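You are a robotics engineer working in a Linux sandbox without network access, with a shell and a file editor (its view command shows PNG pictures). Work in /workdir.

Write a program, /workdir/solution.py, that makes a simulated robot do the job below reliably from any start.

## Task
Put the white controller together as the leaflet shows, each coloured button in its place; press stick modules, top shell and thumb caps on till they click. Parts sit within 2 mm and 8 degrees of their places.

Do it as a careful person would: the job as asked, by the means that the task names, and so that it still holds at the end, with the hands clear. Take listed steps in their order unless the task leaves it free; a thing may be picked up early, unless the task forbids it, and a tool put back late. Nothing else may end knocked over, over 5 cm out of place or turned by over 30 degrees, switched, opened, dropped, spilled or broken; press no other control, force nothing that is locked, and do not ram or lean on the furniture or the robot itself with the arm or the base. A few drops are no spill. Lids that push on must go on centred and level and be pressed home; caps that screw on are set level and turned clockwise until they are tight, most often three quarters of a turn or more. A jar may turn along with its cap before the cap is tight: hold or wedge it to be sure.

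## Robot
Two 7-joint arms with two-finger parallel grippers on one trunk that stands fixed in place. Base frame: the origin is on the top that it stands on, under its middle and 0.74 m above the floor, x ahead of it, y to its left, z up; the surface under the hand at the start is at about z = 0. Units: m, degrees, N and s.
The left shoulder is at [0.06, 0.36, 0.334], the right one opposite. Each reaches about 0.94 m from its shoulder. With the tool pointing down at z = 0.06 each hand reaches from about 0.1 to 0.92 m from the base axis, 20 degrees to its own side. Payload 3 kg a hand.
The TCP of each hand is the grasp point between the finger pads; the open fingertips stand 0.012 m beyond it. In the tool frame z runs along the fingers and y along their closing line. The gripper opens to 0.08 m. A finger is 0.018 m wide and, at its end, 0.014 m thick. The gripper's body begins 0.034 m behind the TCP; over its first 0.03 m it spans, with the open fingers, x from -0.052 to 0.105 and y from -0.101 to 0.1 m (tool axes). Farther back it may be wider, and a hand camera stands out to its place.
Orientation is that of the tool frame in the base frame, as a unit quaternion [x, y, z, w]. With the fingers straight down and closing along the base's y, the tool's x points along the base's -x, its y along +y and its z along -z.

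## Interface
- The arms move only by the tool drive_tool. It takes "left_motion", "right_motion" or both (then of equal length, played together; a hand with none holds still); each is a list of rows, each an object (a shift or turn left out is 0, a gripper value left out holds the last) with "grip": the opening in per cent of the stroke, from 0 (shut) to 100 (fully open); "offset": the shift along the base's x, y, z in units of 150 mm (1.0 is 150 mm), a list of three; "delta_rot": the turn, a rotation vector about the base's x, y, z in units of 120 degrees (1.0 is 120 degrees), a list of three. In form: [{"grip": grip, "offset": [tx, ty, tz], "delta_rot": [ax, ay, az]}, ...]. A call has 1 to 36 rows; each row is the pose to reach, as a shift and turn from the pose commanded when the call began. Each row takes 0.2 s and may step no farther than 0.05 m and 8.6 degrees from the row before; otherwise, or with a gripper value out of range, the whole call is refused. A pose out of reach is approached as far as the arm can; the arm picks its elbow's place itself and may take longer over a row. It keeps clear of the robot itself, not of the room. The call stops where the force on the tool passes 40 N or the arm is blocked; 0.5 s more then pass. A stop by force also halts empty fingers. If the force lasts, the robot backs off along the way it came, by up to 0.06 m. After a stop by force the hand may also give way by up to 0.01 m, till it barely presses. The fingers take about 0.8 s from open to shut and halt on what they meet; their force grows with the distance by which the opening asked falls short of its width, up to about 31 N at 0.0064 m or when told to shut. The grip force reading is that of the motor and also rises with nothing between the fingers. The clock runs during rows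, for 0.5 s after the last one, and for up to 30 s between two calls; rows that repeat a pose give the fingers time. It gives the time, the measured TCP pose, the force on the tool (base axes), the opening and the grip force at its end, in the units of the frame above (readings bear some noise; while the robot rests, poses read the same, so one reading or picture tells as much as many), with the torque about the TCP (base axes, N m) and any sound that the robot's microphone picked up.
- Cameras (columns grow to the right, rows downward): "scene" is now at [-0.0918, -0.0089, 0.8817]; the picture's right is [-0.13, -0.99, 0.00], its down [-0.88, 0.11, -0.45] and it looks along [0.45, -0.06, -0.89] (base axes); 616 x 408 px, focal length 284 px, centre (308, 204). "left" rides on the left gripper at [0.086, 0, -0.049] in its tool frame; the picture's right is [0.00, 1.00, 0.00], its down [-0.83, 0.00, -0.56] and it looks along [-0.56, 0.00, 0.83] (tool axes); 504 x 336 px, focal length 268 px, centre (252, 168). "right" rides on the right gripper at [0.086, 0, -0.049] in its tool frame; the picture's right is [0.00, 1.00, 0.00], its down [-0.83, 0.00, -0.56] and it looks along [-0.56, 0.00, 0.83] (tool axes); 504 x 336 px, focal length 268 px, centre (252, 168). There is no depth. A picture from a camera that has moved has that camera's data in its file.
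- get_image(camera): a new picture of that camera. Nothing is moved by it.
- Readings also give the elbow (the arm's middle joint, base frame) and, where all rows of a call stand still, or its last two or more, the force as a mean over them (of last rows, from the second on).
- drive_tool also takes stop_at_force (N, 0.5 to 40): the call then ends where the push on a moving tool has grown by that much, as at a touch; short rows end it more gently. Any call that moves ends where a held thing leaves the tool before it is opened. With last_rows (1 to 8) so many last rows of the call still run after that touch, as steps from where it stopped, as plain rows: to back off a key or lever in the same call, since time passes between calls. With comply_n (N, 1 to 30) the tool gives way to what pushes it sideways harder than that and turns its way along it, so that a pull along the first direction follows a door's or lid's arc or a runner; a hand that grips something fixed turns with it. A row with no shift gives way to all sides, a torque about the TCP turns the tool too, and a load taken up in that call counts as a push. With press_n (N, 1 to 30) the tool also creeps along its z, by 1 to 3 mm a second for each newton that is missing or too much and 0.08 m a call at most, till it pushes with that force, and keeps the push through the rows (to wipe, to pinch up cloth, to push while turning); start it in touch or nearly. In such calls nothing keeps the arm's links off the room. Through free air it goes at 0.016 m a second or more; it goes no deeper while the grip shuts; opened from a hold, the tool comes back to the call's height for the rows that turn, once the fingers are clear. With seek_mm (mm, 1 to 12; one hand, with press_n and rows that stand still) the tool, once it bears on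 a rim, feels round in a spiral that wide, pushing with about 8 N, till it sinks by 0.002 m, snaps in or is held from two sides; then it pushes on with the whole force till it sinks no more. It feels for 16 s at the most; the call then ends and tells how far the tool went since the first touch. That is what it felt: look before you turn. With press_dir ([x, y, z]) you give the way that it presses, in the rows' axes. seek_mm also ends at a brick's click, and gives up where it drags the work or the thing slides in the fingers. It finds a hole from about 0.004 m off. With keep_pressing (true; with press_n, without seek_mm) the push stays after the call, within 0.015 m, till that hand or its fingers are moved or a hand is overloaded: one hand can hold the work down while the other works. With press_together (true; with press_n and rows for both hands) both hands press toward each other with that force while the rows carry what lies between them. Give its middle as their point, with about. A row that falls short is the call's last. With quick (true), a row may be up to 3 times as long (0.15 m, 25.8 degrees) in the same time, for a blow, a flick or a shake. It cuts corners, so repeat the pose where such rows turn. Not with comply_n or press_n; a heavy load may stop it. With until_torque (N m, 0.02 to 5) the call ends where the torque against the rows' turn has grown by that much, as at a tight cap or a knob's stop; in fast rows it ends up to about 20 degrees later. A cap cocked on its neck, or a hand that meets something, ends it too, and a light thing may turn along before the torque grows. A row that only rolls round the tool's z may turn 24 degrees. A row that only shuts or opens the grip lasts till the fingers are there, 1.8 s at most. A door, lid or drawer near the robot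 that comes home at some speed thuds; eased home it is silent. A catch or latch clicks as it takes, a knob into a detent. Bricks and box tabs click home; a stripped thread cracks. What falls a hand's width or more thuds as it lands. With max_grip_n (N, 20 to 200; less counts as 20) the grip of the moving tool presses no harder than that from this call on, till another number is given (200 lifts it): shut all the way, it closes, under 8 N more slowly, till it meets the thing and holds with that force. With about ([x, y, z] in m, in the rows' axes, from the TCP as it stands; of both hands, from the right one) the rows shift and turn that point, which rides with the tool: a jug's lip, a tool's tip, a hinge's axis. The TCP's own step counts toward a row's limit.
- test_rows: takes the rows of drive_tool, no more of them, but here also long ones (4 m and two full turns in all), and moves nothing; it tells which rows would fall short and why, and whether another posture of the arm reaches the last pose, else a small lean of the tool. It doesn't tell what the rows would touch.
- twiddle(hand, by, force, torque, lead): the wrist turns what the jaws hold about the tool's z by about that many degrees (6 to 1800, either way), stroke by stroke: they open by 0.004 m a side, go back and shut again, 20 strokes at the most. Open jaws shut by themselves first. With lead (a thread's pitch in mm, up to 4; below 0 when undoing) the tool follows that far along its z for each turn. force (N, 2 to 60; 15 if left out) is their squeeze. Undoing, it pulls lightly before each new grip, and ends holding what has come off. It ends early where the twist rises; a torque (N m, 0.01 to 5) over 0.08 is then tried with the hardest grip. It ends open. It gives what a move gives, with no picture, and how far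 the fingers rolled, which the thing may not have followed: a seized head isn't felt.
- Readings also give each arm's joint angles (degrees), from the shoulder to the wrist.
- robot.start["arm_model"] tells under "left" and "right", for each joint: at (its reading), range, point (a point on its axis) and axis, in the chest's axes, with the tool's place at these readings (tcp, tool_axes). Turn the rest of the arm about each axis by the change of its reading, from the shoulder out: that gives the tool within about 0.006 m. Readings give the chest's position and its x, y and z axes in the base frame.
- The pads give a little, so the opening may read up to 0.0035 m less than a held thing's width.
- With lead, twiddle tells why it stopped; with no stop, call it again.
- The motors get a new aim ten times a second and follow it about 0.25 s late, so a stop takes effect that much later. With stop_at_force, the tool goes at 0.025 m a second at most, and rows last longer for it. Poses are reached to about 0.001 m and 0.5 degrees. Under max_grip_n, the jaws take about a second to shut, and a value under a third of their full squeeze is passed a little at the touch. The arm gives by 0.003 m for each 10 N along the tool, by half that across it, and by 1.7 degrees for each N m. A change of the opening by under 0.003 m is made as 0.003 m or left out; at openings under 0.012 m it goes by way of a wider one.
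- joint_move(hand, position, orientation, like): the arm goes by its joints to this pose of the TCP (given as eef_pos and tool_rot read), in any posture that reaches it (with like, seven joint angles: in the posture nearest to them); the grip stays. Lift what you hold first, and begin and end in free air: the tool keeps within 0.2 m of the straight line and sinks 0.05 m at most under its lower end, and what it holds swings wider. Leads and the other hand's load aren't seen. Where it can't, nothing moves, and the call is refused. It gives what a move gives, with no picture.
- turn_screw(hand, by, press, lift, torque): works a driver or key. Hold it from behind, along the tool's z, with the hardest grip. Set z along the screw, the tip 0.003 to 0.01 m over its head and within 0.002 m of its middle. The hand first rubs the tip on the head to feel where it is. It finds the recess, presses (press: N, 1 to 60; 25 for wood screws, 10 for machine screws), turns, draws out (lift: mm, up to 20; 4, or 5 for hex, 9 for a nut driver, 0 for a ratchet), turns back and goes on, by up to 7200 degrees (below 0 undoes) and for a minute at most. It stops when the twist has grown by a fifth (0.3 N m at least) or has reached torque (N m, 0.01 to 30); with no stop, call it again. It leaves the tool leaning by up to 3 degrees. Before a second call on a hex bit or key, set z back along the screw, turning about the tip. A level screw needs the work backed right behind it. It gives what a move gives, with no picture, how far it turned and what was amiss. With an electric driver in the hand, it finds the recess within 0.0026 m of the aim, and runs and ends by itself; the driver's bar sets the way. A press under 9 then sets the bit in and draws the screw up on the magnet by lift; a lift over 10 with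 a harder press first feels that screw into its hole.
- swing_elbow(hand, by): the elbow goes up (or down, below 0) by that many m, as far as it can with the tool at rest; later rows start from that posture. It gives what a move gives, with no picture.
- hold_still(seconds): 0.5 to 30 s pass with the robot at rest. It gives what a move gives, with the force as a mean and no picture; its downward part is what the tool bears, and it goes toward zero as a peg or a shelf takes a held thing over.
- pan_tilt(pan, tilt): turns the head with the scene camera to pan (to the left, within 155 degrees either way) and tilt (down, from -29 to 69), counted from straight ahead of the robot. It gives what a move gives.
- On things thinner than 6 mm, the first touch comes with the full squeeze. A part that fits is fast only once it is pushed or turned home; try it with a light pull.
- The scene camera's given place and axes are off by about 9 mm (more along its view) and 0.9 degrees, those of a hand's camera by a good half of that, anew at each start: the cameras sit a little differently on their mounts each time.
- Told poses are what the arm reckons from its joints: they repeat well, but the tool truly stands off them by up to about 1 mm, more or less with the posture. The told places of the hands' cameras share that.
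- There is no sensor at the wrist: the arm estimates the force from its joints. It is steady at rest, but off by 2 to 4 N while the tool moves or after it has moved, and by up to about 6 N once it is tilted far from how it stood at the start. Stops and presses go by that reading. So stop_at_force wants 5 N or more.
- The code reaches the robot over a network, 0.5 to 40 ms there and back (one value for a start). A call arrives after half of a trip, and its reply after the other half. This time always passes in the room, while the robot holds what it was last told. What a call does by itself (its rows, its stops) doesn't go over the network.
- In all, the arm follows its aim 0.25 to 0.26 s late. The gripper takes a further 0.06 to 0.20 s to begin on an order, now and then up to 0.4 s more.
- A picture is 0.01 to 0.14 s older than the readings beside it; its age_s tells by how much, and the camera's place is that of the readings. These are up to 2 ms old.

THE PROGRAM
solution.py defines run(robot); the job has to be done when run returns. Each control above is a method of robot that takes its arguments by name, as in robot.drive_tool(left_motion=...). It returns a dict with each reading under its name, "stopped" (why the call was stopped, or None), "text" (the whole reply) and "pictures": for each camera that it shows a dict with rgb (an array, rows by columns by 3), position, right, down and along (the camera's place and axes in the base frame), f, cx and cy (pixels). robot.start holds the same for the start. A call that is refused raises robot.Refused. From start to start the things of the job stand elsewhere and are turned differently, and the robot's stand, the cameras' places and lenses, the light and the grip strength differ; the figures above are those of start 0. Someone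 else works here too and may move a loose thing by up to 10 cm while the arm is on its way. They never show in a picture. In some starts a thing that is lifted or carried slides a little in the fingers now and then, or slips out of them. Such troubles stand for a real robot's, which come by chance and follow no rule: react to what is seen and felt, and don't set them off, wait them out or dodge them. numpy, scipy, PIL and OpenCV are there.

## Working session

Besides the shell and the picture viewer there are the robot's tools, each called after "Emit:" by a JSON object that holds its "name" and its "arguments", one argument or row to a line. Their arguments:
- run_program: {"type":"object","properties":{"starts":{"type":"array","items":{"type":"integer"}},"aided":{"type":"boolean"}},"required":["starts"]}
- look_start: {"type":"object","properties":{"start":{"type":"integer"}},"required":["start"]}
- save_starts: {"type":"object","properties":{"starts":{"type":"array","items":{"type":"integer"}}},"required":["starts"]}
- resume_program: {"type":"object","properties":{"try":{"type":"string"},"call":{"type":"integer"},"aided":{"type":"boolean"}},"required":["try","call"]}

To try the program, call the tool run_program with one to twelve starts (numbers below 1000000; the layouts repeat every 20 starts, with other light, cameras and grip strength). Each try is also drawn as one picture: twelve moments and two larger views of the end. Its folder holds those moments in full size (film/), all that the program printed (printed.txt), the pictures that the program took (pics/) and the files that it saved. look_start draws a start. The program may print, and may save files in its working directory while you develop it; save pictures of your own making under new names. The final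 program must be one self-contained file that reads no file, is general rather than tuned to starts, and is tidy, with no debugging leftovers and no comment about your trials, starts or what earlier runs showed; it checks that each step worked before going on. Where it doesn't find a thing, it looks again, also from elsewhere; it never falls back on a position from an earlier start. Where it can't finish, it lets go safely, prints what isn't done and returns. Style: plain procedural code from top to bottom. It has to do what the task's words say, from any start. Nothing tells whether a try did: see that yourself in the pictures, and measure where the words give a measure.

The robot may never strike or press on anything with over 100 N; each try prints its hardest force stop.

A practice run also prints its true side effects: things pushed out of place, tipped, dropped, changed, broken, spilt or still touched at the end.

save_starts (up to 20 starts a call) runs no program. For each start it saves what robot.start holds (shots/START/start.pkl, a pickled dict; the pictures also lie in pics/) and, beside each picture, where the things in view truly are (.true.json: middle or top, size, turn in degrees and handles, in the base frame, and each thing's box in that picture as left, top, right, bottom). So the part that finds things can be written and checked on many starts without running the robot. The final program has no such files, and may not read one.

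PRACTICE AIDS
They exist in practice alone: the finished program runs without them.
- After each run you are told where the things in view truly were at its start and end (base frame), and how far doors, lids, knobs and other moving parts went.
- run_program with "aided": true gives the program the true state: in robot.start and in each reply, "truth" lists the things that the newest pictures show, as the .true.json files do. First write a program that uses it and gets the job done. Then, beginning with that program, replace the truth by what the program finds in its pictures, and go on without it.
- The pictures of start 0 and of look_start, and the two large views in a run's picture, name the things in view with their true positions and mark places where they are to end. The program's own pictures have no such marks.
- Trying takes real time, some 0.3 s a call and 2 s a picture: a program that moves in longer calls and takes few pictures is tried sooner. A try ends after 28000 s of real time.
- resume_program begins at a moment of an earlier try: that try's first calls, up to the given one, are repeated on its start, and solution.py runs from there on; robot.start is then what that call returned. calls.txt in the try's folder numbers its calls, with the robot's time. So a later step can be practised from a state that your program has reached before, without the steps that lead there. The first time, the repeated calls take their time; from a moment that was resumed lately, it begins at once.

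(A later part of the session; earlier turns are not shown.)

```bash
cd /workdir && cat src/f_plan.py src/h_job.py
```

```text
# ---------------------------------------------------------------- room for the hand

def obstacles(*ignored):
    """Points on everything that the hand must keep off, apart from the floor."""
    clouds = [apply(thing.pose, thing.kind.shape.sparse) for thing in state.things if thing not in (*ignored, state.load)]
    edge = np.array([(u, v, 0) for u in np.arange(-270, 271, 3) for v in (-130, 130)]
                    + [(u, v, 0) for v in np.arange(-130, 131, 3) for u in (-270, 270)]) + TRAY_MIDDLE
    pegs = [(*point, 7) for peg in ((-34.7, 34.6), (34.7, 34.6), (-76.2, 3), (76.2, 3), (0, -34.5)) for point in circle(4, *peg)[::4]]
    clouds += [apply(state.base, edge), apply(state.base, pegs)]
    clouds += [[(*point, z) for point in circle(85, *shoulder(hand)[:2]) for z in range(0, 400, 20)] for hand in SIDE]
    if state.leaflet is not None:
        sheet = [(x, y, 3) for x in np.arange(-212, 213, 8) for y in np.arange(0, 310, 8)]
        sides = [(x, y, z) for x in (-212, 212) for y in np.arange(0, 310, 8) for z in range(-140, 0, 10)]
        clouds.append(apply(state.leaflet, sheet + sides))
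    return np.vstack(clouds)


def blocks_with_load(gap):
    if state.load is None:
        return hand_blocks(gap)
    points = apply(state.load.held, state.load.kind.shape.sparse)
    return np.vstack([hand_blocks(gap), [(points.min(0), points.max(0))]])


def room(tool, blocks, cloud):
    """The least distance of the blocks from the cloud, up to 20 mm; heights, being better known, count threefold."""
    corners = apply(tool, corners_of(blocks))
    if (corners[:, 2] - floor_at(corners)).min() < 0.4 or abs(apply(inv(state.base), corners)[:, 0]).max() > 560:
        return -1.0
    local = apply(inv(tool), cloud)
    local = local[((local > blocks[:, 0].min(0) - 20) & (local < blocks[:, 1].max(0) + 20)).all(1)]
    outside = np.maximum(blocks[:, None, 0] - local, local - blocks[:, None, 1])
    distances = norm(np.maximum(outside, 0) * [1, 1, 3], axis=2) + np.minimum(outside.max(2), 0)
    return distances.min(initial=20.0)


def strain(hand, tool):
    """A cost that grows as the arm nears the limits of its joints; infinite beyond them."""
    wrist, (swing, bend, twist, fold, roll) = joints_for(hand, tool)
    spare = np.array([25 - SIDE[hand] * swing, bend - 22, 2 * (171 - bend), 95 - twist, fold + 26,
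                      158 - abs(roll + 45), (wrist[2] - 100) / 2, 480 - abs(apply(inv(state.base), wrist)[0])])
    return 6 * np.exp(-spare / 12).sum() if spare.min() > 0 else np.inf


def pose_cost(hand, tool, gap, cloud):
    cost = strain(hand, tool)
    if cost < np.inf:
        distance = room(tool, hand_blocks(gap), cloud)
        return cost + 10 / distance if distance > 0.4 else np.inf
    return cost


def change_cost(hand, tool):
    """A small cost for changing hands or turning the tool, and a large one for a pose that has failed before."""
    failed = sum(hand == other and norm((inv(pose) @ tool)[:3, 3]) < 15 and norm(rotvec_of(inv(pose) @ tool)) < 20
                 for other, pose in state.failed)
    return 8 * failed + (norm(rotvec_of(inv(state.aim[hand]) @ tool)) / 90 if hand == state.hand else 2.5)


def cheapest(options, finish, slack=1.0):
    """Of options (cost, ...), the plan with the least cost; finish(...) gives the further cost and the plan."""
    least, best = np.inf, None
    for cost, *option in sorted(options, key=lambda option: option[0]):
        if cost + slack >= least:
            break
        further, plan = finish(*option)
        if cost + further < least:
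            least, best = cost + further, plan
    return least, best


# ---------------------------------------------------------------- choosing grips

def seat_pose(seat):
    """Where the seat is; what carries it is taken to stand upright at its own seat's height."""
    if seat.parent is None:
        return state.base @ seat.pose
    carrier = seat.parent.filled.pose
    ideal = seat_pose(seat.parent)
    turn = wrap(yaw_of(carrier) - yaw_of(ideal), seat.parent.kind.period)
    return flat(*carrier[:2, 3], ideal[2, 3], yaw_of(ideal) + turn) @ seat.pose


def carrier_of(seat):
    """The part by which the seat's place is measured."""
    return seat.seen_by.filled if seat.seen_by else state.things[0]


def plan_insertion(thing, seat):
    """A grip from above with which the part can be both taken and put in its seat, or None."""
    kind, cloud = thing.kind, obstacles(thing)
    if tilt_of(thing.pose) > 7:
        return None
    level = flat(*thing.pose[:3, 3], yaw_of(thing.pose))
    options = []
    for hand, tip, offset in product(SIDE, kind.tips, kind.offsets):
        holds = [(turn, width, flat(0, 0, 0, turn - 90) @ tool_at((offset, 0, tip + 12), 0)) for turn, width in kind.grips]
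        placings = {turn: pose_cost(hand, seat_pose(seat) @ hold, width + 5, cloud) for turn, width, hold in holds}
        for turn, width, hold in holds:
            placing, other = min((cost + abs(wrap(other + yaw_of(seat_pose(seat)) - turn - yaw_of(level))) / 300, other)
                                 for other, cost in placings.items() if (other - turn) % kind.period == 0)
            cost = placing + change_cost(hand, level @ hold) + kind.tips.index(tip) + 0.4 * (offset != kind.offsets[0])
            plan = dict(hand=hand, thing=thing, width=width, tool=level @ hold, held=inv(hold), turn=flat(0, 0, 0, other - turn))
            options += [(cost + extra, Record(gap=width + play, **plan)) for play, extra in ((10, 0), (5, 1.5))]
    return cheapest(options, lambda plan: (pose_cost(plan.hand, plan.tool, plan.gap, cloud), plan))[1]


def righting(kind, held, lean):
    """The lean at which to put down a part so that it ends as upright as can be, how far it must then fall, and a cost."""
    pitch = np.degrees(np.arctan2(*(DOWN @ held)[[0, 2], 2]))
    choices = []
    for tilt in {*kind.tilts, *(-tilt for tilt in kind.tilts)}:
        final = np.clip(wrap(tilt - pitch), *LEANS)
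        rest = abs(wrap(pitch + final - tilt))
        if rest < (10 if kind.shape.size[0] < 10 else 22):
            tool = tool_at((0, 0, 0), 0, final)
            fall = max(0, apply(tool @ held, kind.shape.sparse)[:, 2].min() - apply(tool, corners_of(hand_blocks(0)))[:, 2].min() + 0.8)
            choices.append((abs(tilt) / 3 + (rest / 11) ** 2 + fall ** 2 / 4 + (final / 45) ** 2, final, fall))
    return min(choices, default=(np.inf, lean, 0.0))


def rough_holds(thing):
    """Grips for a part in any pose, the tool leaning or not: cost, tool pose, the part's pose in the tool, width."""
    kind = thing.kind
    half, low, high = kind.patch
    patch = np.array([(x, 0, z) for x in np.linspace(-half, half, 1 + min(int(half), 6)) for z in np.linspace(low, high, 12)])
    upright = tilt_of(thing.pose) < 7
    for turn, width in kind.grips[::2 if upright and len(kind.grips) > 4 else 1]:
        square = thing.pose @ flat(0, 0, 0, turn - 90)
        slope, yaw = np.degrees(np.arctan2(square[2, 1], norm(square[:2, 1]))), heading(square[:3, 1]) - 90
        if abs(slope) > (8 if len(kind.grips) > 4 else 25):
            continue
        levelled = nudged(square, np.r_[0, 0, 0, apply(flat(0, 0, 0, yaw), (-slope, 0, 0))], patch.mean(0))
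        centre, bottom = apply(levelled, patch.mean(0)), apply(thing.pose, kind.shape.sparse)[:, 2].min()
        for lean, along, lift in product((-32, -22, -11, 0, 13, 26, 39, 51), range(-14, 15, 2), (1.2, 3, 5.5, 8.8)):
            height = bottom + lift + 12 * np.cos(np.radians(lean)) + 9 * abs(np.sin(np.radians(lean)))
            tool = flat(*centre[:2], height, yaw) @ tool_at((along, 0, 0), 0, lean)
            x, _, z = apply(inv(tool) @ levelled, patch).T
            bite = np.mean((abs(x) < 8.3) & (z < 11.3) & (z > -7))
            if bite > 0.2:
                held = inv(tool) @ levelled @ flat(0, 0, 0, 90 - turn)
                yield 1.2 / bite + abs(slope) / 8 + (lean / 45) ** 2 + righting(kind, held, lean)[0], tool, held, width, lean


def free_spots(thing):
    """Places on the tray for putting a part down, each with a cost for being crowded or far; and what is in the way."""
    spots = apply(state.base, [(u, v, 0) for u in range(-240, 241, 20) for v in range(-100, 111, 20)])
    cloud = obstacles(thing)
    clutter = cKDTree(cloud[(cloud[:, 2] > state.base[2, 3] + 1) & (cloud[:, 2] < 80), :2])
    half = thing.kind.shape.size[:2].min() / 2
    free = clutter.query(spots[:, :2])[0] - half
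    inside = (TRAY_SIZE[:2] / 2 - abs(apply(inv(state.base), spots) - TRAY_MIDDLE)[:, :2]).min(1) - half
    costs = 90 / np.clip(free, 1, 70) + norm(spots - middle_of(thing), axis=1) / 200
    return [(cost, spot) for cost, spot, ok in zip(costs, spots, (free > 10) & (inside > 14)) if ok], clutter


def plan_put_down(hand, thing, held, gap, places, cloud):
    """The cost and the tool pose for putting a held part down at a free place; if it is to lie, where it can be raised.
    A large part is turned toward the way it is to go in."""
    def finish(tool, spot):
        points = apply(tool @ held, np.vstack([shape.inside, shape.sparse[::4]]))
        free = clutter.query(points[:, :2])[0].min()
        if free < 8 or floor_at(points).min() < state.base[2, 3]:
            return np.inf, tool
        cost = pose_cost(hand, frame((0, 0, 0.5)) @ tool, gap, cloud) + avoided(hand, tool) + max(0, 2 - free / 10)
        if cost < np.inf and tilt_of(tool @ held) > 45:
            cost += min(pose_cost(other, tool_at(spot + (0, 0, 18), heading((tool @ held)[:3, 2]) + flip, lean), gap + 15, cloud)
                        for other in SIDE for flip, lean in zip((180, 0), LEANS))
        return cost, tool

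    shape, (spots, clutter), options = thing.kind.shape, places, []
    _, lean, fall = righting(thing.kind, held, 0)
    for yaw in range(0, 360, 30):
        tool = tool_at((0, 0, 0), yaw, lean)
        points = apply(tool @ held, shape.sparse)
        foot = np.r_[points.mean(0)[:2], points[:, 2].min() - fall]
        askew = abs(yaw_of(inv(state.base) @ tool @ held)) / 40 if shape.radius > 40 else 0
        options += [(cost + askew, frame(spot - foot) @ tool, spot) for cost, spot in spots]
    return cheapest(options, finish)


def avoided(hand, tool):
    return 8 * sum(hand == other and norm((inv(pose) @ tool)[:3, 3]) < 30 for other, pose in state.failed)


def plan_move(thing):
    """A grip with which the part can be taken and put down at a free place, upright if that can be done, or None."""
    cloud, places, put_downs = obstacles(thing), free_spots(thing), {}

    def finish(plan, key):
        cost = pose_cost(plan.hand, plan.tool, plan.gap, cloud)
        if cost < np.inf and key not in put_downs:
            put_downs[key] = plan_put_down(plan.hand, thing, plan.held, plan.gap, places, cloud)[0]
        return cost + put_downs.get(key, np.inf) - 4, plan

    options, arms = [], {}
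    for cost, tool, held, width, lean in rough_holds(thing):
        for hand in SIDE if cost < np.inf else ():
            key = hand, lean, round(yaw_of(tool @ DOWN))
            if key not in arms:
                arms[key] = strain(hand, tool) < np.inf and change_cost(hand, tool) + 4
            options += [(cost + arms[key] + extra, Record(hand=hand, thing=thing, width=width, gap=width + play, tool=tool,
                                                         held=held, turn=None), key)
                        for play, extra in ((10, 0), (5, 1.5)) if arms[key]]
    return cheapest(options, finish)[1]
# ---------------------------------------------------------------- the job

def make_seats(buttons):
    """The seats in the order of the leaflet, each given in the frame of the part that carries it."""
    seats = []

    def add(name, x, y, z, on=None, seen_by=None, proud=1.6, press_at=((0, 0),)):
        seats.append(Record(kind=state.kinds[name], pose=flat(x, y, z), parent=on, seen_by=seen_by or on, proud=proud,
                          press_at=press_at, filled=None, clicked=False))
        return seats[-1]

    add('battery', 0, -3, 2.9)
    add('motor', -58.5, -48, 2.9)
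    add('motor', 58.5, -48, 2.9)
    board = add('board', 0, 0, 12.1, proud=2.5)
    modules = [add('module', x, -13, 3.4, board, proud=1.9) for x in (-15, 15)]
    add('direction pad', -42, 4, 3.4, board)
    pad = add('button pad', 42, 4, 3.4, board)
    for kind, (x, y) in zip(buttons, ((-12.5, 0), (0, 12.5), (12.5, 0), (0, -12.5))):
        add(kind.name, x, y, 2, pad, proud=2.2)
    top = add('top shell', 0, 0, 12.6, proud=4.0, press_at=((0, 14), (-58, -14), (60, -18)))
    for module in modules:
        add('cap', 0, 0, 15.4, module, top, proud=4.2)
    return seats


def calibrate(hand):
    """Find how the hand's camera sits, and where exactly the lower shell is."""
    shell = state.things[0]
    for distance in (170, 200):
        state.robot.tag = 'cal'  #dev
        views = [look(hand, apply(shell.pose, (0, -13, 8)), -yaw * SIDE[hand], lean, distance)
                 for yaw, lean in ((-30, 0), (10, 30), (90, 0), (135, 30), (180, 0))]
        pose, match = fit_mount(hand, shell.kind.shape, views, shell.pose)
        log('cal', hand, pose[:3, 3], yaw_of(pose), match)  #dev
        if match > 0.3:
            state.base = shell.pose = flat(*pose[:3, 3], yaw_of(pose))
            return
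    raise Stuck('the lower shell could not be measured')


def read_leaflet():
    """Find the leaflet, and read from it where each button goes."""
    for distance in (400, 340, 460):
        state.robot.tag = 'leaflet'  #dev
        views = [look('left', apply(state.base, (0, 255, 170)), yaw, -25, distance) for yaw in (-25, 5)]
        leaflet, match = find_leaflet(views)
        log('leaflet', leaflet[:3, 3], match)  #dev
        if match > 0.3:
            state.leaflet = leaflet
            buttons = read_buttons(views + [look('left', apply(leaflet, (129.5, 64.5, 0)), -15, -5, 220)])
            if buttons:
                return buttons
    raise Stuck('the leaflet could not be read')


def look_over():
    """Find the lower shell, the leaflet and the parts."""
    for hand in SIDE:
        shift(hand, z=max(0, 330 - state.aim[hand][2, 3]))
    state.hand = 'right'
    park('left')
    for variant in range(4):
        state.robot.tag = 'survey'  #dev
        views = survey(variant)
        by_hand = [[view for view in views if view.camera == hand] for hand in SIDE]
        for own in by_hand:
            balance_white(own)
        shells = [thing for own in by_hand for thing in find_parts(own, [state.kinds['lower shell']], [])]
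        log('shells', [(thing.pose[:3, 3], yaw_of(thing.pose), thing.score) for thing in shells])  #dev
        if shells:
            break
    else:
        raise Stuck('the lower shell was not found')
    shell = max(shells, key=lambda thing: thing.score)
    state.base, state.things = shell.pose, [Record(kind=shell.kind, pose=shell.pose, seated=True)]
    calibrate('left')
    state.seats = make_seats(read_leaflet())
    calibrate('right')
    for own in by_hand:
        balance_white(own)
    find_loose_parts(views)


def run(robot):
    robot = Recorder(robot)  #dev
    state.robot, state.reading, state.kinds = robot, robot.start, make_kinds()
    state.aim = {hand: tool_pose(hand) for hand in SIDE}
    state.base = flat(340, 0, 7, -90)
    try:
        look_over()
        for seat in state.seats:
            install(seat)
    except (Stuck, robot.Refused) as reason:
        left = [seat.kind.name for seat in state.seats if not seat.filled]
        print('Not finished:', reason, '- still to be put in:', ', '.join(left) or 'everything')
        log('STUCK', reason)  #dev
        if state.load:
            put_down(state.hand)
    finally:  #dev
        robot.dump()  #dev
    park(state.hand)
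```

```bash
cd /workdir && cat src/g_act.py
```

```text
# ---------------------------------------------------------------- travelling and looking

def raised(hand, pose, height):
    lowest = apply(pose, corners_of(blocks_with_load(opening(hand))))[:, 2].min()
    return frame((0, 0, max(0, height - lowest))) @ pose


def at_ease(hand, pose):
    """An upright tool pose near this one, well within reach and well away from the leaflet."""
    numbers = tool_numbers(hand, pose)
    local = apply(inv(state.base), numbers[:3])
    span = (apply(state.base, (local[0], min(local[1], 50), 0)) - shoulder(hand))[:2]
    position = np.r_[shoulder(hand)[:2] + unit(span) * np.clip(norm(span), 380, 680), max(numbers[2], 130)]
    middle = easy_yaw(hand, position)
    return tool_at(position, np.clip(numbers[6], middle - 135, middle + 135))


def travel(hand, goal, grip=None):
    """Go up, across and down to the goal by the clearest way. True if the tool got there."""
    cloud, blocks, start = obstacles(), blocks_with_load(max(opening(hand), grip or 0)), state.aim[hand]
    height = 8 + max([apply(thing.pose, thing.kind.shape.sparse)[:, 2].max() for thing in state.things if thing is not state.load] + [35])

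    def trouble(way):
        stations = [pose for first, last in zip(way, way[1:]) for pose in way_between(hand, first, last, 25)]
        return sum((strain(hand, pose) == np.inf) + 3 * max(0, 1 - room(pose, blocks, cloud) / 6) for pose in stations[:-1])

    ways = [[raised(hand, pose, height + rise) for pose in way]
            for way in ([start, goal], [start, at_ease(hand, start), at_ease(hand, goal), goal]) for rise in (0, 50)]
    way = min(ways, key=trouble)
    log('  way', [w is way for w in ways].index(True), trouble(way))  #dev
    poses = []
    for first, last in zip([start] + way, way + [goal]):
        if not np.allclose(first, last, atol=0.01):
            poses += way_between(hand, first, last, 25 if state.load else 40) + [last]
    arrived = drive(hand, poses + [goal], grip)
    if abs(state.reading[hand + '_joint angles'][2]) > 25:
        try:
            state.reading = state.robot.swing_elbow(hand=hand, by=0.1)
            say(hand, 'elbow', goal)  #dev
        except state.robot.Refused:
            pass
    if not arrived and not (state.load and not holding(hand)):
        state.failed.append((hand, goal))
    return arrived


def park(hand):
    travel(hand, tool_at((500, 420 if hand == 'left' else -300, 420), -45 * SIDE[hand]), 80)


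def use(hand):
    if state.hand not in (None, hand):
        park(state.hand)
    state.hand = hand


def look(hand, target, yaw, lean, distance):
    use(hand)
    travel(hand, viewing_pose(target, yaw, lean, distance), 80)
    return photo(hand)


def two_views(hand, pose, lift, grip=None):
    """Pictures from beside and above the tool pose and from straight above it; None if the hand did not get there."""
    near, cloud = frame((0, 0, lift)) @ pose, obstacles()
    aside = flat(0, 0, 0, tool_numbers(hand, pose)[6])
    far = min((frame(apply(aside, step)) @ near for step in ((40, 0, 28), (15, 35, 28), (15, -35, 28), (-15, 30, 28), (-15, -30, 28))),
              key=lambda far: pose_cost(hand, far, max(opening(hand), grip or 0), cloud) > max(8, pose_cost(hand, near, 0, cloud) + 2))
    if travel(hand, far, grip):
        first = photo(hand)
        if move(hand, frame((0, 0, 28)) @ near, near, step=15, rest=2):
            return [first, photo(hand)]
    if not state.load or holding(hand):
        state.failed.append((hand, pose))
    return None


def survey(variant=0):
    """Pictures of the whole table from above; each variant takes them from other places."""
    x, y = ((350, 0), (300, 60), (410, -60), (260, -30))[variant % 4]
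    rows = {'right': (-320, -190, -60), 'left': (210, 70)}
    return [look(hand, (max(x, 350 if abs(row) > 300 else 0), row + y, 7), -90 * SIDE[hand], 30, 270)
            for hand in sorted(SIDE, key=lambda hand: hand != state.hand) for row in rows[hand]]


def find_loose_parts(views):
    """Find all the parts that are still to be put in."""
    state.things = [thing for thing in state.things if thing.seated]
    for thing in find_parts(views, [seat.kind for seat in state.seats if not seat.filled], state.things):
        state.things.append(Record(kind=thing.kind, pose=thing.pose, seated=False))
        log('  found', thing.kind.name, middle_of(thing), 'tilt %.0f score %.2f' % (tilt_of(thing.pose), thing.score))  #dev


def inspect(plan):
    """Look closely at the part that the plan is to take, and at its neighbours. False if it is not there."""
    hand, thing = plan.hand, plan.thing
    use(hand)
    tips = apply(plan.tool, corners_of(hand_blocks(plan.gap)))[:, 2].min()
    state.robot.tag = 'pick'  #dev
    heights = apply(thing.pose, thing.kind.shape.sparse)[:, 2]
    views = two_views(hand, plan.tool, heights.max() + max(0, state.base[2, 3] - heights.min()) + 8 - tips, plan.gap)
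    if not views:
        return True
    seen = match_at(thing.kind, views, middle_of(thing), 12, 1.0 if thing.kind.shape.radius < 40 else 2.0, [thing.pose])
    log('  seen', thing.kind.name, middle_of(seen), 'moved', middle_of(seen) - middle_of(thing), 'tilt %.1f yaw %.0f score %.2f' % (tilt_of(seen.pose), yaw_of(seen.pose), seen.score))  #dev
    if seen.score < 0.3:
        return False
    thing.pose, state.inspected = seen.pose, thing
    return True


# ---------------------------------------------------------------- handling

def settle(hand, goal, tolerance=0.3):
    """Take up what the arm is short of the goal."""
    for share in (1, 0.7, 0.7, 0.7):
        miss = goal[:3, 3] - tool_pose(hand)[:3, 3]
        if norm(miss[:2]) < tolerance and abs(miss[2]) < 0.7 or not shift(hand, *np.clip(miss * share, -2, 2), stop_at_force=8):
            break


def squeeze_for(width):
    return width - 8 if width > 18 else 0.0


def holding(hand):
    return opening(hand) > squeeze_for(state.load.width) + 1.5


def grasp(plan):
    """Take the part, see where it sits between the fingers and lift it a little. True if it is in the hand."""
    hand, thing, shape = plan.hand, plan.thing, plan.thing.kind.shape
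    state.inspected = None
    above = frame((0, 0, 5)) @ plan.tool
    if norm(rotvec_of(inv(state.aim[hand]) @ plan.tool)) > 8 or norm((state.aim[hand] - plan.tool)[:2, 3]) > 4:
        travel(hand, frame((0, 0, 30)) @ plan.tool, plan.gap)
    move(hand, frame((0, 0, state.aim[hand][2, 3] - plan.tool[2, 3])) @ plan.tool, grip=plan.gap, rest=1)
    if move(hand, above, step=5, stop_at_force=8):
        settle(hand, above, 0.6)
        shift(hand, z=-5, step=2, stop_at_force=8)
    miss = inv(plan.tool) @ tool_pose(hand)
    if norm(miss[:3, 3]) < 2.5:
        drive(hand, [state.aim[hand]] * 2, squeeze_for(plan.width))
        state.load, thing.width = thing, plan.width
        if holding(hand) and opening(hand) < plan.width + 2:
            state.robot.tag = 'grasp'  #dev
            thing.held = frame(-miss[:3, 3] * [1, 0, 1]) @ plan.held  #dev
            view = photo(hand)
            likely = view.told @ frame(-miss[:3, 3] * [1, 0, 1]) @ plan.held
            along = unit(view.told[:3, 0] * [1, 1, 0])
            pose, thing.match = max((fit_pose(shape, [view], frame(along * step) @ likely, [1, 1, 0.1, 0.3, 0.3, 1], (4, 3, 2, 1.5))
                                     for step in (0, -1.5, 1.5)), key=lambda fit: fit[1])
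            thing.held = inv(view.told) @ (pose if thing.match > 0.25 else likely)
            log('  taken %.2f' % thing.match, (inv(view.told) @ (pose - likely))[:3, 3], 'gap %.1f' % opening(hand))  #dev
            shift(hand, z=10, step=4)
            return True
    log('  GRASP FAILED', miss[:3, 3], opening(hand))  #dev
    state.failed.append((hand, plan.tool))
    let_go(hand, plan.gap)
    return False


def let_go(hand, gap):
    drive(hand, [state.aim[hand]] * 2, gap)
    state.load = None
    shift(hand, z=12, step=4)


def sits_firm(views):
    """True if the part sits in the fingers as it was last seen to; otherwise its new place there is estimated."""
    thing = state.load

    def fitted(start, spread, reaches):
        def placed(values, view):
            return inv(state.mount[view.camera]) @ nudged(start, values, thing.kind.shape.middle)

        values, match = fit_edges(thing.kind.shape, views, placed, spread, reaches)
        return match, nudged(start, values, thing.kind.shape.middle)

    match, held = fitted(thing.held, [0.7, 0.5, 0.1, 0.3, 0.3, 1], (3, 2, 1.5))
    log('  held %.2f' % match, (held - thing.held)[:3, 3], rotvec_of(held @ inv(thing.held)))  #dev
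    firm = match > 0.65 * thing.match and norm((held - thing.held)[:3, 3]) < 1.0
    if not firm:
        match, held = max((fitted(nudged(thing.held, np.array([x, 0, z, 0, pitch, 0])), [2, 0.5, 1, 1, 6, 1], (6, 4, 3, 2, 1.5))
                           for x, z, pitch in product((-3, 0, 3), (0, 3, 6), (-12, 0, 12))), key=lambda fit: fit[0])
        log('  SLID %.2f' % match, (held - thing.held)[:3, 3], rotvec_of(held @ inv(thing.held)))  #dev
        thing.match = match
    if match > 0.25:
        thing.held = held
    return firm


def put_down(hand):
    """Stand the held part at a free place, or else where it came from."""
    thing = state.load
    for _ in range(3):
        tool = plan_put_down(hand, thing, thing.held, thing.width + 8, free_spots(thing), obstacles())[1]
        tool = thing.pose @ inv(thing.held) if tool is None else tool
        log('  put down', tool_numbers(hand, tool), 'tilt', tilt_of(tool @ thing.held))  #dev
        state.robot.tag = 'put'  #dev
        if travel(hand, frame((0, 0, 12)) @ tool) and sits_firm([photo(hand)]) or not holding(hand):
            break
    if holding(hand):
        points = apply(state.aim[hand], np.vstack([apply(thing.held, thing.kind.shape.sparse), corners_of(hand_blocks(0))]))
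        shift(hand, z=(floor_at(points) - points[:, 2]).max() + 0.2, step=2, stop_at_force=7)
    thing.pose = tool_pose(hand) @ thing.held
    if tilt_of(thing.pose) < 25:
        foot = apply(thing.pose, (0, 0, 0))
        thing.pose = flat(*foot[:2], floor_at(foot), yaw_of(thing.pose))
    let_go(hand, thing.width + 8)
    shift(hand, z=15)


def realign(carrier, views, *others):
    """Measure where a part of the assembly is; a large one tells where all of it is."""
    seated = [thing for thing in state.things if thing.seated]
    others = [thing for thing in seated if thing is not carrier] + list(others)
    pose, match = fit_pose(carrier.kind.shape, views, carrier.pose, [1.5, 1.5, 0.3, 0, 0, 1], (5, 3, 2, 1.5), others)
    log('  carrier', carrier.kind.name, '%.2f' % match, (pose - carrier.pose)[:3, 3], '%.2f' % (yaw_of(pose) - yaw_of(carrier.pose)))  #dev
    if match > 0.25:
        change = flat(*pose[:2, 3], 0, yaw_of(pose)) @ inv(flat(*carrier.pose[:2, 3], 0, yaw_of(carrier.pose)))
        for thing in seated if carrier.kind.shape.radius > 40 else [carrier]:
            thing.pose = change @ thing.pose
        state.base = state.things[0].pose
    return match > 0.25


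def press(hand, forces):
    """Push down, harder each time, until there is a click."""
    clicks = state.clicks
    for force in forces:
        shift(hand, z=-3 - force / 3, step=1, stop_at_force=force)
        if state.clicks > clicks:
            return True
    return False


def insert(plan, seat):
    """Put the held part in its seat and let go. False if it is still in the hand or was lost."""
    hand, thing, kind = plan.hand, plan.thing, plan.thing.kind
    state.robot.tag = 'hover'  #dev
    views = two_views(hand, seat_pose(seat) @ plan.turn @ inv(thing.held), kind.entry + 12)
    for nudge in [(0, 0), (0, 0), (0.7, 0), (-0.7, 0), (0, 0.7), (0, -0.7), (0, 0)]:
        if not views or not holding(hand) or not sits_firm(views) or not realign(carrier_of(seat), views, thing):
            return False
        goal = seat_pose(seat) @ plan.turn @ inv(thing.held)
        if room(frame((0, 0, 1)) @ goal, hand_blocks(plan.width), obstacles()) < -1:
            return False
        above = frame((*nudge, kind.entry + 1.5)) @ goal
        move(hand, above, step=6, stop_at_force=8)
        settle(hand, above)
        say(hand, 'above', above)  #dev
        clicks = state.clicks
        shift(hand, z=-kind.entry - 4.5, step=0.8, stop_at_force=8)
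        say(hand, 'touch', goal)  #dev
        if kind.clicks and tool_pose(hand)[2, 3] - goal[2, 3] < seat.proud + 0.5:
            seat.clicked = state.clicks > clicks or press(hand, (18, 26))
        if seat.clicked or tool_pose(hand)[2, 3] - goal[2, 3] < seat.proud - kind.clicks / 2:
            thing.pose = seat_pose(seat) @ plan.turn
            let_go(hand, plan.width + 5)
            return True
        move(hand, frame((0, 0, kind.entry + 3)) @ goal, step=3, rest=2)
        state.robot.tag = 'retry'  #dev
        views = [photo(hand)]
    return False


def check_seated(hand, thing, seat, tool):
    """Look at the part in its seat; gives how far off it is, in the seat's axes: shifts and turns."""
    state.robot.tag = 'check'  #dev
    views = two_views(hand, tool, max(0, apply(thing.pose, thing.kind.shape.sparse)[:, 2].max() + 20 - tool[2, 3]), 60)
    if not views:
        return None
    if thing.kind.name != 'top shell':
        realign(carrier_of(seat), views, thing)
    others = [other for other in state.things if other.seated]
    home = seat_pose(seat) @ flat(0, 0, 0, round(yaw_of(inv(seat_pose(seat)) @ thing.pose) / thing.kind.period) * thing.kind.period)
    fits = [fit_pose(thing.kind.shape, views, frame((0, 0, z)) @ home, [1.5, 1.5, 1.5, 4, 4, 3], (5, 3, 2, 1.5), others) for z in (0, 2.5)]
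    pose, match = max(fits, key=lambda fit: fit[1])
    off = inv(home) @ pose
    log('  CHECK', thing.kind.name, '%.2f' % match, off[:3, 3], rotvec_of(off), seat.clicked)  #dev
    thing.pose = pose
    return off if match > 0.25 else None


def press_home(hand, thing, seat, tool):
    """Push a part that is in place but has not clicked with the closed fingertips."""
    top = thing.kind.shape.points[:, 2].max()
    for x, y in seat.press_at:
        spot = apply(thing.pose, (x, y, top + 12))
        above = tool_at(spot + (0, 0, 12), tool_numbers(hand, tool)[6])
        if not seat.clicked and travel(hand, above, 0):
            shift(hand, z=-16, step=2, stop_at_force=8)
            seat.clicked = press(hand, (24, 33))
            shift(hand, z=12, step=4)


def confirm(hand, thing, seat):
    """True if the part that was put in is seen to sit right; one that has yet to click is pressed home first."""
    tool = thing.pose @ inv(thing.held)
    off = check_seated(hand, thing, seat, tool)
    if off is not None and seat.kind.clicks and not seat.clicked and norm(off[:2, 3]) < 1.8:
        press_home(hand, thing, seat, tool)
        off = check_seated(hand, thing, seat, tool)
    if seat.clicked:
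        return True
    return off is not None and norm(off[:2, 3]) < 1.8 and off[2, 3] < (0.8 if seat.kind.clicks else 1.5) and tilt_of(off) < 5


def install(seat):
    """Fetch a part of the seat's kind and put it in."""
    log('STEP', seat.kind.name, 't=%.0f' % state.reading['t'])  #dev
    searches = 0
    for _ in range(40):
        loose = [thing for thing in state.things if thing.kind is seat.kind and not thing.seated]
        thing = min(loose, key=lambda thing: norm(middle_of(thing) - seat_pose(seat)[:3, 3]) * (thing is not state.inspected), default=None)
        plan = thing and (plan_insertion(thing, seat) or plan_move(thing))
        if plan: log('  plan', plan.hand, 'direct' if plan.turn is not None else 'move', tool_numbers(plan.hand, plan.tool), plan.gap)  #dev
        if thing and not plan: log('  NO PLAN')  #dev
        if plan and (state.inspected is not thing or plan.hand != state.hand):
            if inspect(plan):
                continue
        elif plan and grasp(plan):
            if plan.turn is not None and insert(plan, seat):
                if confirm(plan.hand, thing, seat):
                    thing.pose = flat(*thing.pose[:2, 3], seat_pose(seat)[2, 3], yaw_of(thing.pose))
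                    thing.seated, seat.filled = True, thing
                    return
                continue
            if holding(plan.hand):
                put_down(plan.hand)
                continue
            log('  LOST')  #dev
            let_go(plan.hand, plan.gap)
        searches += 1
        if searches > 6:
            break
        state.robot.tag = 'survey'  #dev
        find_loose_parts(survey(searches))
    raise Stuck('the ' + seat.kind.name + ' could not be put in')
```

```bash
cd /workdir && cat dev.py rec.py mk.sh lg.sh v.py ed.py; nproc; free -g; ls runs | tail -30
```

```text
import glob
for _f in sorted(glob.glob('/workdir/src/[0a-y]_*.py')): exec(compile(open(_f).read(),_f,'exec'))
from tools import load, save, up, grid, survey, truth, gam
import time
np.set_printoptions(precision=2,suppress=True,linewidth=200)
def mkview(p,camera=None):
    camera=camera or p.get('cam','right')
    state.reading=p['read']
    if camera!='scene' and camera+'_eef_pos' not in p['read']:
        R=np.array([p['right'],p['down'],p['along']]).T@CAMERA[:3,:3].T
        state.reading={camera+'_eef_pos':np.array(p['position'])-R@CAMERA[:3,3]/1000,camera+'_tool_rot':[0,1,0,0],camera+'_finger_gap':0.08}
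    return make_view(p,camera)
def overlay(view,items,k=4,g=0.6,crop=None,pad=15):
    im=up(gam(view.rgb,g),k).copy(); allp=[]
    for shape,pose in items:
        i,px,n=visible_edges(shape,inv(camera_of(view))@pose,view); allp.append(px)
        for u,v in px: cv2.circle(im,(int(round((u+.5)*k-.5)),int(round((v+.5)*k-.5))),0 if k<4 else 1,(255,0,0),-1)
    px=np.vstack(allp)
    if len(px)==0: return im[:10,:10]
    lo=np.maximum(px.min(0)-pad,0).astype(int)*k; hi=(px.max(0)+pad).astype(int)*k
    if crop: c=px.mean(0).astype(int); lo=np.maximum(c-crop//2,0)*k; hi=lo+crop*k
    return np.ascontiguousarray(im[lo[1]:hi[1],lo[0]:hi[0]][::-1,::-1])
def residuals(shape,views,poses,names=None,reach=2.5):
    """per edge group: best dx,dy,dz,dr"""
    data={}
    for v,pose in zip(views,poses):
        T=inv(camera_of(v))@pose; i,px,n=visible_edges(shape,T,v)
        if len(i)<5: continue
        o,c=find_edges(v,px,n,reach); out=unit((shape.first[i]+shape.second[i])*[1,1,0])
        J=np.stack([((project(v,apply(T,shape.points[i]+0.01*d))-px)*n).sum(1)/0.01 for d in (np.eye(3)[0],np.eye(3)[1],np.eye(3)[2],out)],1)
        for g in np.unique(shape.group[i]):
            m=shape.group[i]==g; data.setdefault(g,[]).append(np.c_[J[m],o[m],c[m]])
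    for g in sorted(data):
        if names is not None and g//100 not in names: continue
        D=np.vstack(data[g]); J,o,c=D[:,:4],D[:,4],D[:,5]; x=np.zeros(4)
        if len(D)<15: continue
        for s in (2,1,.6,.5,.5,.5):
            w=c/(1+((o-J@x)/s)**2)**2; x=np.linalg.solve(J.T@(J*w[:,None])+np.eye(4)*2,J.T@(w*o))
        print(g//100,'side' if g%100==99 else 'z%.1f'%((g%100-4)/2),len(D),'dx,dy,dz,dr',x,'q %.2f'%w.mean())
import pickle
STARTS=(20,21,22,23,24,26,27,33,35,36,38)
def pics(start,run='01[45]'):
    return pickle.load(open(sorted(glob.glob('/workdir/runs/%s_start%d/pics.pkl'%(run,start)))[-1],'rb'))
def true_base(P):
    c=1000*np.array([t for t in truth(P) if t['name']=='lower shell'][0]['centre']); return flat(c[0]+22,c[1],7,-90)
def setup(s):
    c=pickle.load(open('/workdir/cal.pkl','rb'))[s]; state.mount.update(c['mount']); return pics(s),c['base']
def all_truth(s):
    T=truth(survey(s%20))
    return [t for t in T if 'leaflet' not in t['name'] and 'tray' not in t['name']]
KINDS=state.kinds=make_kinds()
def log(*a): print(*a)
NAMES={'rumble motor':'motor','controller battery':'battery','controller board':'board','stick module':'module','thumb cap':'cap'}
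def tkind(t): return KINDS[NAMES.get(t['name'],t['name'])]
def prepared(s):
    P,state.base=setup(s); V=[mkview(p) for p in P if p['name']=='survey']
    state.white={'left':np.zeros(3),'right':np.zeros(3)}
    for h in SIDE: balance_white([v for v in V if v.camera==h])
    return P,V
def judge(found,T):
    out='';used=[]
    for f in found:
        d=[norm(middle_of(f)[:2]-1000*np.array(t['centre'][:2])) if tkind(t) is f.kind else 999 for t in T]; t=T[int(np.argmin(d))]
        if min(d)<7:
            used.append(t); bad=abs(tilt_of(f.pose)-t['tilt'])>8
            if f.score<0.5 or bad: out+=' %s %.2f%s;'%(f.kind.name,f.score,' t%.0f/%d'%(tilt_of(f.pose),t['tilt']) if bad else '')
        else: out+=' FALSE %s %.2f %s;'%(f.kind.name,f.score,middle_of(f).round())
    for t in T:
        if 'lower' not in t['name'] and not any(t is u for u in used): out+=' MISSED %s %s t%d;'%(t['name'],np.round(1000*np.array(t['centre'])),t['tilt'])
    return out
ALL=[k for k in KINDS.values() for _ in range(2 if k.name in('motor','module','cap') else 1) if k.name!='lower shell']
def restore(p):
    state.mount.update(p['mount']); state.white=dict(p['white']); state.base=p['base']; state.leaflet=p['leaflet']; state.load=None
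    state.things=[]
    for n,pose,seated,held in p['things']:
        t=Record(kind=KINDS[n],pose=pose,seated=seated); state.things.append(t)
        if held is not None: t.held=held; state.load=t
    state.reading=p['read']; state.aim={h:tool_pose(h) for h in SIDE}; state.hand=p['cam']; state.failed=[]
    state.seats=make_seats([KINDS[c+' button'] for c in ('teal','yellow','purple','orange')])
    for t in state.things[1:]:
        if t.seated:
            s=min((s for s in state.seats if s.kind is t.kind and not s.filled),key=lambda s:norm(seat_pose(s)[:3,3]-t.pose[:3,3])); s.filled=t
    return mkview(p)
def P_(run,s): return pickle.load(open('/workdir/runs/%s_start%d/pics.pkl'%(run,s),'rb'))
# ---- development recorder
import pickle, time
class Recorder:
    def __init__(self, robot):
        self.robot = robot; self.start = robot.start; self.Refused = robot.Refused
        self.pics = []; self.tag = ''; self.last = robot.start; self.truth = {}; self.n = 0
    def __getattr__(self, name):
        def call(**kw):
            reply = getattr(self.robot, name)(**kw); self.n += 1
            if name == 'get_image':
                d = dict(reply['pictures'][kw['camera']]); d.update(name=self.tag, cam=kw['camera'], truth=reply.get('truth'), call=self.n,
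                    mount={k: v.copy() for k, v in state.mount.items()}, white=dict(state.white), base=state.base.copy(), leaflet=state.leaflet,
                    things=[(t.kind.name, t.pose.copy(), t.seated, t.held.copy() if t is state.load else None) for t in state.things],
                    read={k: v for k, v in self.last.items() if k not in ('pictures', 'truth', 'text', 'arm_model')})
                self.pics.append(d)
            elif 't' in reply: self.last = reply
            return reply
        return call
    def dump(self): pickle.dump(self.pics, open('pics.pkl', 'wb'))
np.set_printoptions(precision=2, suppress=True, linewidth=200)
def log(*a):
    with open('log.txt', 'a') as f: print(*a, file=f)
def say(h, what, goal):
    r = state.reading
    extra = {k[:24]: str(v)[:70 if k != 'stopped' else 12] for k, v in r.items() if not any(k.startswith(a) for a in ('left_', 'right_', 'chest', 'head', 'text', 'pictures', 'truth', 'right joints', 'left joints', 'stops so', 'arm_model')) and k != 't' and v is not None}
    T = tool_pose(h)
    log('      #%d' % state.robot.n, h[0], what, T[:3, 3].round(1), 'err', (T - goal)[:3, 3].round(1), 'F', r[h + '_contact_force'], 'gap %.1f' % opening(h), np.round(r[h + '_joint angles']).astype(int), extra or '')
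#!/bin/bash
# usage: mk.sh [final | experiment.py] -> solution.py
cd /workdir
if [ "$1" = final ]; then (for f in src/[0a-y]_*.py; do cat $f; echo; echo; done) | grep -v '#dev$' | python -c "import sys;print(sys.stdin.read().rstrip())" > solution.py
else (for f in src/[0a-y]_*.py; do cat $f; echo; echo; done; cat rec.py $1) > solution.py; fi
python -c "import ast;ast.parse(open('solution.py').read())"
#!/bin/bash
# lg.sh run start [from-pattern] [to-pattern]
f=$(ls -d runs/$1_start$2)/log.txt
grep -v '^      #' $f | grep -v '^  way 0 0$' | awk "/${3:-.}/,/${4:-NOTHING}/" | cut -c1-180
from dev import *
import sys
def show(items,name,n=3,k=2,g=0.7):
    ims=[]
    for p in items:
        v=restore(p); im=up(gam(v.rgb,g),k).copy()
        if OV:
          for t in state.things:
            pose=v.told@t.held if t is state.load else t.pose
            i,px,_=visible_edges(t.kind.shape,inv(camera_of(v))@pose,v)
            for u,w in px[::2]: cv2.circle(im,(int(round((u+.5)*k-.5)),int(round((w+.5)*k-.5))),0,(255,0,0),-1)
        im=np.ascontiguousarray(im[::-1,::-1]); cv2.putText(im,'%s #%d'%(p['name'],p['call']),(5,20),0,0.6,(255,255,0),2); ims.append(im)
    save(name,grid(ims,n))
OV=True
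if __name__=='__main__':
    run,k=sys.argv[1],float(sys.argv[2]); items=[]
    for a in sys.argv[3:]:
        if a=='-': OV=False; continue
        s,c=a.split(':'); P=P_(run,int(s)); items+=[min(P,key=lambda p:abs(p['call']-int(x))) for x in c.split(',')]
    show(items,'v.png',2 if k>1.3 else 3,k)
def sub(f,a,b,n=1):
    f='/workdir/src/'+f; s=open(f).read(); assert s.count(a)>=1,(f,a); open(f,'w').write(s.replace(a,b) if n==0 else s.replace(a,b,n))
def between(f,a,b,new):
    f='/workdir/src/'+f; s=open(f).read(); i=s.index(a); j=s.index(b,i) if b else len(s); open(f,'w').write(s[:i]+new+s[j:])
2
               total        used        free      shared  buff/cache   available
Mem:               3           0           3           0           0           3
Swap:              0           0           0
015_start20
015_start22
015_start23
015_start24
015_start26
015_start27
015_start31
015_start33
015_start35
015_start36
015_start38
015_start39
016_start0
017_start14
018_start0
018_start15
018_start4
018_start6
019_start0
019_start1
019_start10
019_start11
019_start12
019_start2
019_start3
019_start4
019_start5
019_start6
019_start7
019_start8
```

```bash
cd /workdir && ./lg.sh 019 10 'STEP board' | head -70; grep -n "STEP board" runs/019_start10/log.txt
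```

```text
STEP board t=328
  plan right direct [267.24 237.27  19.81   0.     0.     0.   257.54] 56.3
  seen board [262.12 211.86   9.96] moved [ 0.7  -0.08  0.  ] tilt 0.0 yaw 78 score 0.64
  plan right direct [267.87 237.22  19.81   0.     0.     0.   257.72] 56.3
  taken 0.51 [-1.23  0.05 -0.11] gap 45.0
  LOST
  found teal button [ 471.44 -128.6    15.41] tilt 0 score 0.77
  found orange button [405.83  55.43  15.41] tilt 0 score 0.77
  found top shell [396.97 209.27  16.06] tilt 0 score 0.73
  found purple button [467.03 206.62  15.41] tilt 0 score 0.72
  found direction pad [ 374.21 -324.68    8.11] tilt 0 score 0.68
  found board [261.52 217.33   9.96] tilt 0 score 0.66
  found cap [ 257.9  -158.91   14.11] tilt 0 score 0.60
  found cap [256.86 -99.92  14.11] tilt 0 score 0.59
  found yellow button [459.17  77.22  15.41] tilt 0 score 0.58
  found button pad [ 448.53 -279.76    2.01] tilt 0 score 0.58
  found module [ 312.84 -100.01   17.91] tilt 0 score 0.56
  found module [ 313.86 -137.64   15.26] tilt 90 score 0.54
  plan right direct [267.16 242.72  19.81   0.     0.     0.   257.96] 56.3
  seen board [262.34 216.89   9.96] moved [ 0.82 -0.44  0.  ] tilt 0.0 yaw 78 score 0.64
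  plan right direct [267.84 242.31  19.81   0.     0.     0.   258.27] 56.3
  taken 0.46 [-0.96 -0.29 -0.13] gap 45.0
  LOST
  found top shell [397.17 210.12  16.06] tilt 0 score 0.90
  found purple button [469.49 208.81   7.36] tilt 0 score 0.76
  found button pad [ 448.87 -278.85    2.01] tilt 0 score 0.67
  found direction pad [ 373.84 -324.3     8.11] tilt 0 score 0.66
  found orange button [404.61  55.93  15.41] tilt 0 score 0.65
  found yellow button [459.22  77.76  15.41] tilt 0 score 0.63
  found cap [ 257.86 -158.92   14.11] tilt 0 score 0.61
  found cap [256.95 -99.95  14.11] tilt 0 score 0.60
  found teal button [ 471.87 -128.29   15.41] tilt 0 score 0.56
  found module [313.11 -99.83  17.91] tilt 0 score 0.54
  found board [264.28 182.05   9.96] tilt 0 score 0.51
  found module [ 313.52 -137.4    14.77] tilt 90 score 0.47
  plan right direct [278.85 195.76  19.81   0.     0.     0.   223.86] 56.3
  seen board [264.36 181.65   9.96] moved [ 0.08 -0.41  0.  ] tilt 0.0 yaw 43 score 0.62
  plan right direct [279.21 195.05  19.81   0.     0.     0.   222.72] 56.3
  taken 0.41 [0.9  0.19 0.01] gap 45.0
  LOST
  found top shell [396.96 209.03  16.06] tilt 0 score 0.84
  found teal button [ 471.82 -128.5    15.41] tilt 0 score 0.79
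  found purple button [466.72 206.49  15.41] tilt 0 score 0.75
  found direction pad [ 374.26 -324.61    8.11] tilt 0 score 0.64
  found yellow button [458.54  76.53  15.41] tilt 0 score 0.62
  found cap [ 257.89 -158.89   14.11] tilt 0 score 0.60
  found button pad [ 448.51 -279.59    2.01] tilt 0 score 0.59
  found module [ 312.9  -100.31   17.91] tilt 0 score 0.55
  found cap [ 256.71 -100.05   14.11] tilt 0 score 0.53
  found module [ 313.49 -137.69   15.27] tilt 91 score 0.48
  found board [356.53  73.18   9.96] tilt 0 score 0.34
  plan left direct [ 382.01   78.34   19.81    0.      0.      0.   -169.03] 56.3
  seen board [344.74  73.18   9.96] moved [-11.79  -0.     0.  ] tilt 0.0 yaw -169 score 0.24
  found teal button [ 471.99 -128.42   15.41] tilt 0 score 0.81
  found top shell [397.23 209.65  16.06] tilt 0 score 0.73
  found purple button [468.22 207.11  15.41] tilt 0 score 0.68
  found direction pad [ 374.38 -324.46    8.11] tilt 0 score 0.67
  found yellow button [459.03  77.29  15.41] tilt 0 score 0.65
  found button pad [ 448.74 -279.13    2.01] tilt 0 score 0.64
  found cap [ 258.14 -158.83   14.11] tilt 0 score 0.61
  found module [ 313.86 -137.49   15.06] tilt 89 score 0.58
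  found module [ 312.97 -100.02   17.91] tilt 0 score 0.53
  found cap [257.06 -99.76  14.11] tilt 0 score 0.51
  found teal button [ 471.75 -128.51   15.41] tilt 0 score 0.78
  found top shell [396.88 209.27  16.06] tilt 0 score 0.71
  found purple button [466.91 206.59  15.41] tilt 0 score 0.69
  found direction pad [ 374.49 -324.79    8.11] tilt 0 score 0.68
  found orange button [405.96  55.74  15.41] tilt 0 score 0.63
  found button pad [ 448.62 -279.53    2.01] tilt 0 score 0.61
  found cap [256.96 -99.8   14.11] tilt 0 score 0.59
286:STEP board t=328
```

```bash
cd /workdir && sed -n 286,312p runs/019_start10/log.txt | cut -c1-260; grep -n "LOST" runs/019_start*/log.txt runs/018_start*/log.txt; for s in 0 1 2 3 4 5 6 7 8 10 11 12; do echo $s $(grep -A30 "STEP board" runs/019_start$s/log.txt | grep -E "taken|held|LOST" | head -3); done
```

```text
STEP board t=328
  plan right direct [267.24 237.27  19.81   0.     0.     0.   257.54] 56.3
  way 0 0
      #204 r drive  [259.2 197.9  60.4] err [ 0.6 -0.3 -0.6] F [-1.0, 1.9, 0.4] gap 56.8 [  39   38   31  116  -32   35 -166] {'hardest press of base, t': '52 N'}
      #205 r elbow [258.5 198.7  61.1] err [-0.1  0.5  0.1] F [-0.5, 1.3, -0.3] gap 56.8 [  66   32    4  117   -4   31 -185] {'right hand out of reach,': 'row 1', 'hardest press of base, t': '52 N'}
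      #207 r drive  [267.3 237.3  33.1] err [0.1 0.  0.1] F [-0.3, 1.9, 0.8] gap 56.8 [  68   41    3  107   -3   33 -185] {'hardest press of base, t': '52 N'}
  seen board [262.12 211.86   9.96] moved [ 0.7  -0.08  0.  ] tilt 0.0 yaw 78 score 0.64
  plan right direct [267.87 237.22  19.81   0.     0.     0.   257.72] 56.3
      #209 r drive  [267.3 237.3  33.1] err [-0.6  0.1  0.1] F [-0.3, 1.9, 0.8] gap 56.8 [  68   41    3  107   -3   33 -185] {'hardest press of base, t': '52 N'}
      #210 r drive {'stop_at_force': 8} [267.8 237.5  25.1] err [-0.1  0.3  0.3] F [-0.8, 1.2, 0.3] gap 56.8 [  68   42    3  106   -4   32 -185] {'hardest press of base, t': '52 N'}
      #211 r drive {'stop_at_force': 8} [267.7 237.1  19.9] err [-0.2 -0.1  0.1] F [-0.6, 0.9, 0.8] gap 56.8 [  68   42    3  106   -4   32 -185] {'hardest press of base, t': '52 N'}
      #212 r drive  [267.7 237.1  19.9] err [-0.2 -0.1  0.1] F [-0.7, 0.8, 0.7] gap 45.0 [  68   42    3  106   -4   32 -185] {'hardest press of base, t': '52 N'}
  taken 0.51 [-1.23  0.05 -0.11] gap 45.0
      #214 r drive  [267.7 237.4  29.4] err [-0.2  0.2 -0.4] F [0.0, 1.3, 0.2] gap 45.0 [  68   41    3  106   -4   32 -185] {'hardest press of base, t': '52 N'}
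  way 0 0
      #215 r drive  [271.3 227.7  57.2] err [-54.4 150.9 -17.3] F [0.1, 1.7, 1.7] gap 38.6 [  67   37    3  110   -3   34 -178] {'stopped': 'stopped in r', 'hardest press of base, t': '52 N', 'stopped in row 5 (right ': 'the held thing left the tool; the comma
  LOST
      #216 r drive  [271.5 227.7  57.5] err [0.2 0.  0.3] F [-0.1, 1.9, 2.0] gap 56.6 [  67   37    3  110   -3   34 -178] {'hardest press of base, t': '52 N'}
      #217 r drive  [271.2 227.4  68.9] err [-0.1 -0.3 -0.3] F [-0.1, 0.9, 0.8] gap 56.6 [  67   35    3  110   -3   35 -178] {'hardest press of base, t': '52 N'}
  way 0 0
      #218 r drive  [ 350.1 -230.3  190.9] err [ 0.1 -0.5  0.1] F [-0.5, 1.1, 1.5] gap 79.6 [ 77 -20 -42 157 -40  66 -25] {'hardest press of base, t': '52 N'}
      #219 r drive  [ 350.2 -229.8  190.8] err [ 0.2 -0.  -0. ] F [-0.7, 1.3, 1.6] gap 79.6 [ 77 -20 -42 157 -40  66 -26] {'hardest press of base, t': '52 N'}
      #220 r elbow [ 350.2 -229.8  190.8] err [ 0.2 -0.  -0. ] F [-1.0, 1.3, 1.5] gap 79.6 [ 64 -17 -29 157 -36  64 -29] {'right hand out of reach,': 'row 1', 'hardest press of base, t': '52 N'}
  way 0 0
      #222 r drive  [299.2 -99.6 191. ] err [-0.8  0.2  0.2] F [-0.6, 1.7, 1.9] gap 79.6 [ 74  -6 -19 146 -20  66 -22] {'hardest press of base, t': '52 N'}
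  way 0 0
      #224 r drive  [299.1  30.1 190.2] err [-0.9 -0.1 -0.6] F [-0.7, 0.4, 2.6] gap 79.6 [ 76  12 -13 124 -11  72 -21] {'hardest press of base, t': '52 N'}
runs/019_start0/log.txt:242:  LOST
runs/019_start10/log.txt:302:  LOST
runs/019_start10/log.txt:350:  LOST
runs/019_start10/log.txt:397:  LOST
runs/018_start0/log.txt:120:  LOST
0 taken 0.49 [-1.28 -0.43 -0.2 ] gap 45.1 held 0.54 [-0.29 -0.1 -0.08] [ 0.29 -0.45 -0.13]
1 taken 0.55 [-0.05 -0.01 -0.2 ] gap 44.9 held 0.55 [ 0.03 -0.01 -0.1 ] [ 0.2 -0.02 0.01]
2 taken 0.58 [ 0. 0.06 -0.13] gap 45.1 held 0.58 [ 0.13 0.03 -0.11] [-0.01 0.02 0.06]
3
4 taken 0.55 [-0.12 -0.07 -0.1 ] gap 45.1 held 0.52 [ 0.04 -0.04 -0.03] [-0.28 -0.11 0.03]
5 taken 0.54 [-0.57 0.01 -0.13] gap 45.1 held 0.55 [-0.1 0.02 -0.06] [-0.19 0. -0.02]
6
7 taken 0.46 [-0.73 -0.03 -0.11] gap 45.0 held 0.44 [-0.13 -0.15 -0.27] [-0.08 0.24 -0.39]
8 taken 0.44 [-0.35 0.01 -0.34] gap 45.1 held 0.55 [ 0.23 0.02 -0.32] [0.18 0.16 0.01]
10 taken 0.51 [-1.23 0.05 -0.11] gap 45.0 #215 r drive [271.3 227.7 57.2] err [-54.4 150.9 -17.3] F [0.1, 1.7, 1.7] gap 38.6 [ 67 37 3 110 -3 34 -178] {'stopped': 'stopped in r', 'hardest press of base, t': '52 N', 'stopped in row 5 (right ': 'the held thing left the tool; the commanded pose is now the measured o'} LOST
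11 taken 0.56 [0.62 0.33 0.03] gap 45.3 held 0.56 [ 0.13 -0.01 -0.11] [0.08 0.15 0.06]
12 taken 0.50 [ 0.07 0.24 -0.2 ] gap 45.2 held 0.54 [-0.08 0.01 -0.02] [ 0.05 -0.03 0.04]
```

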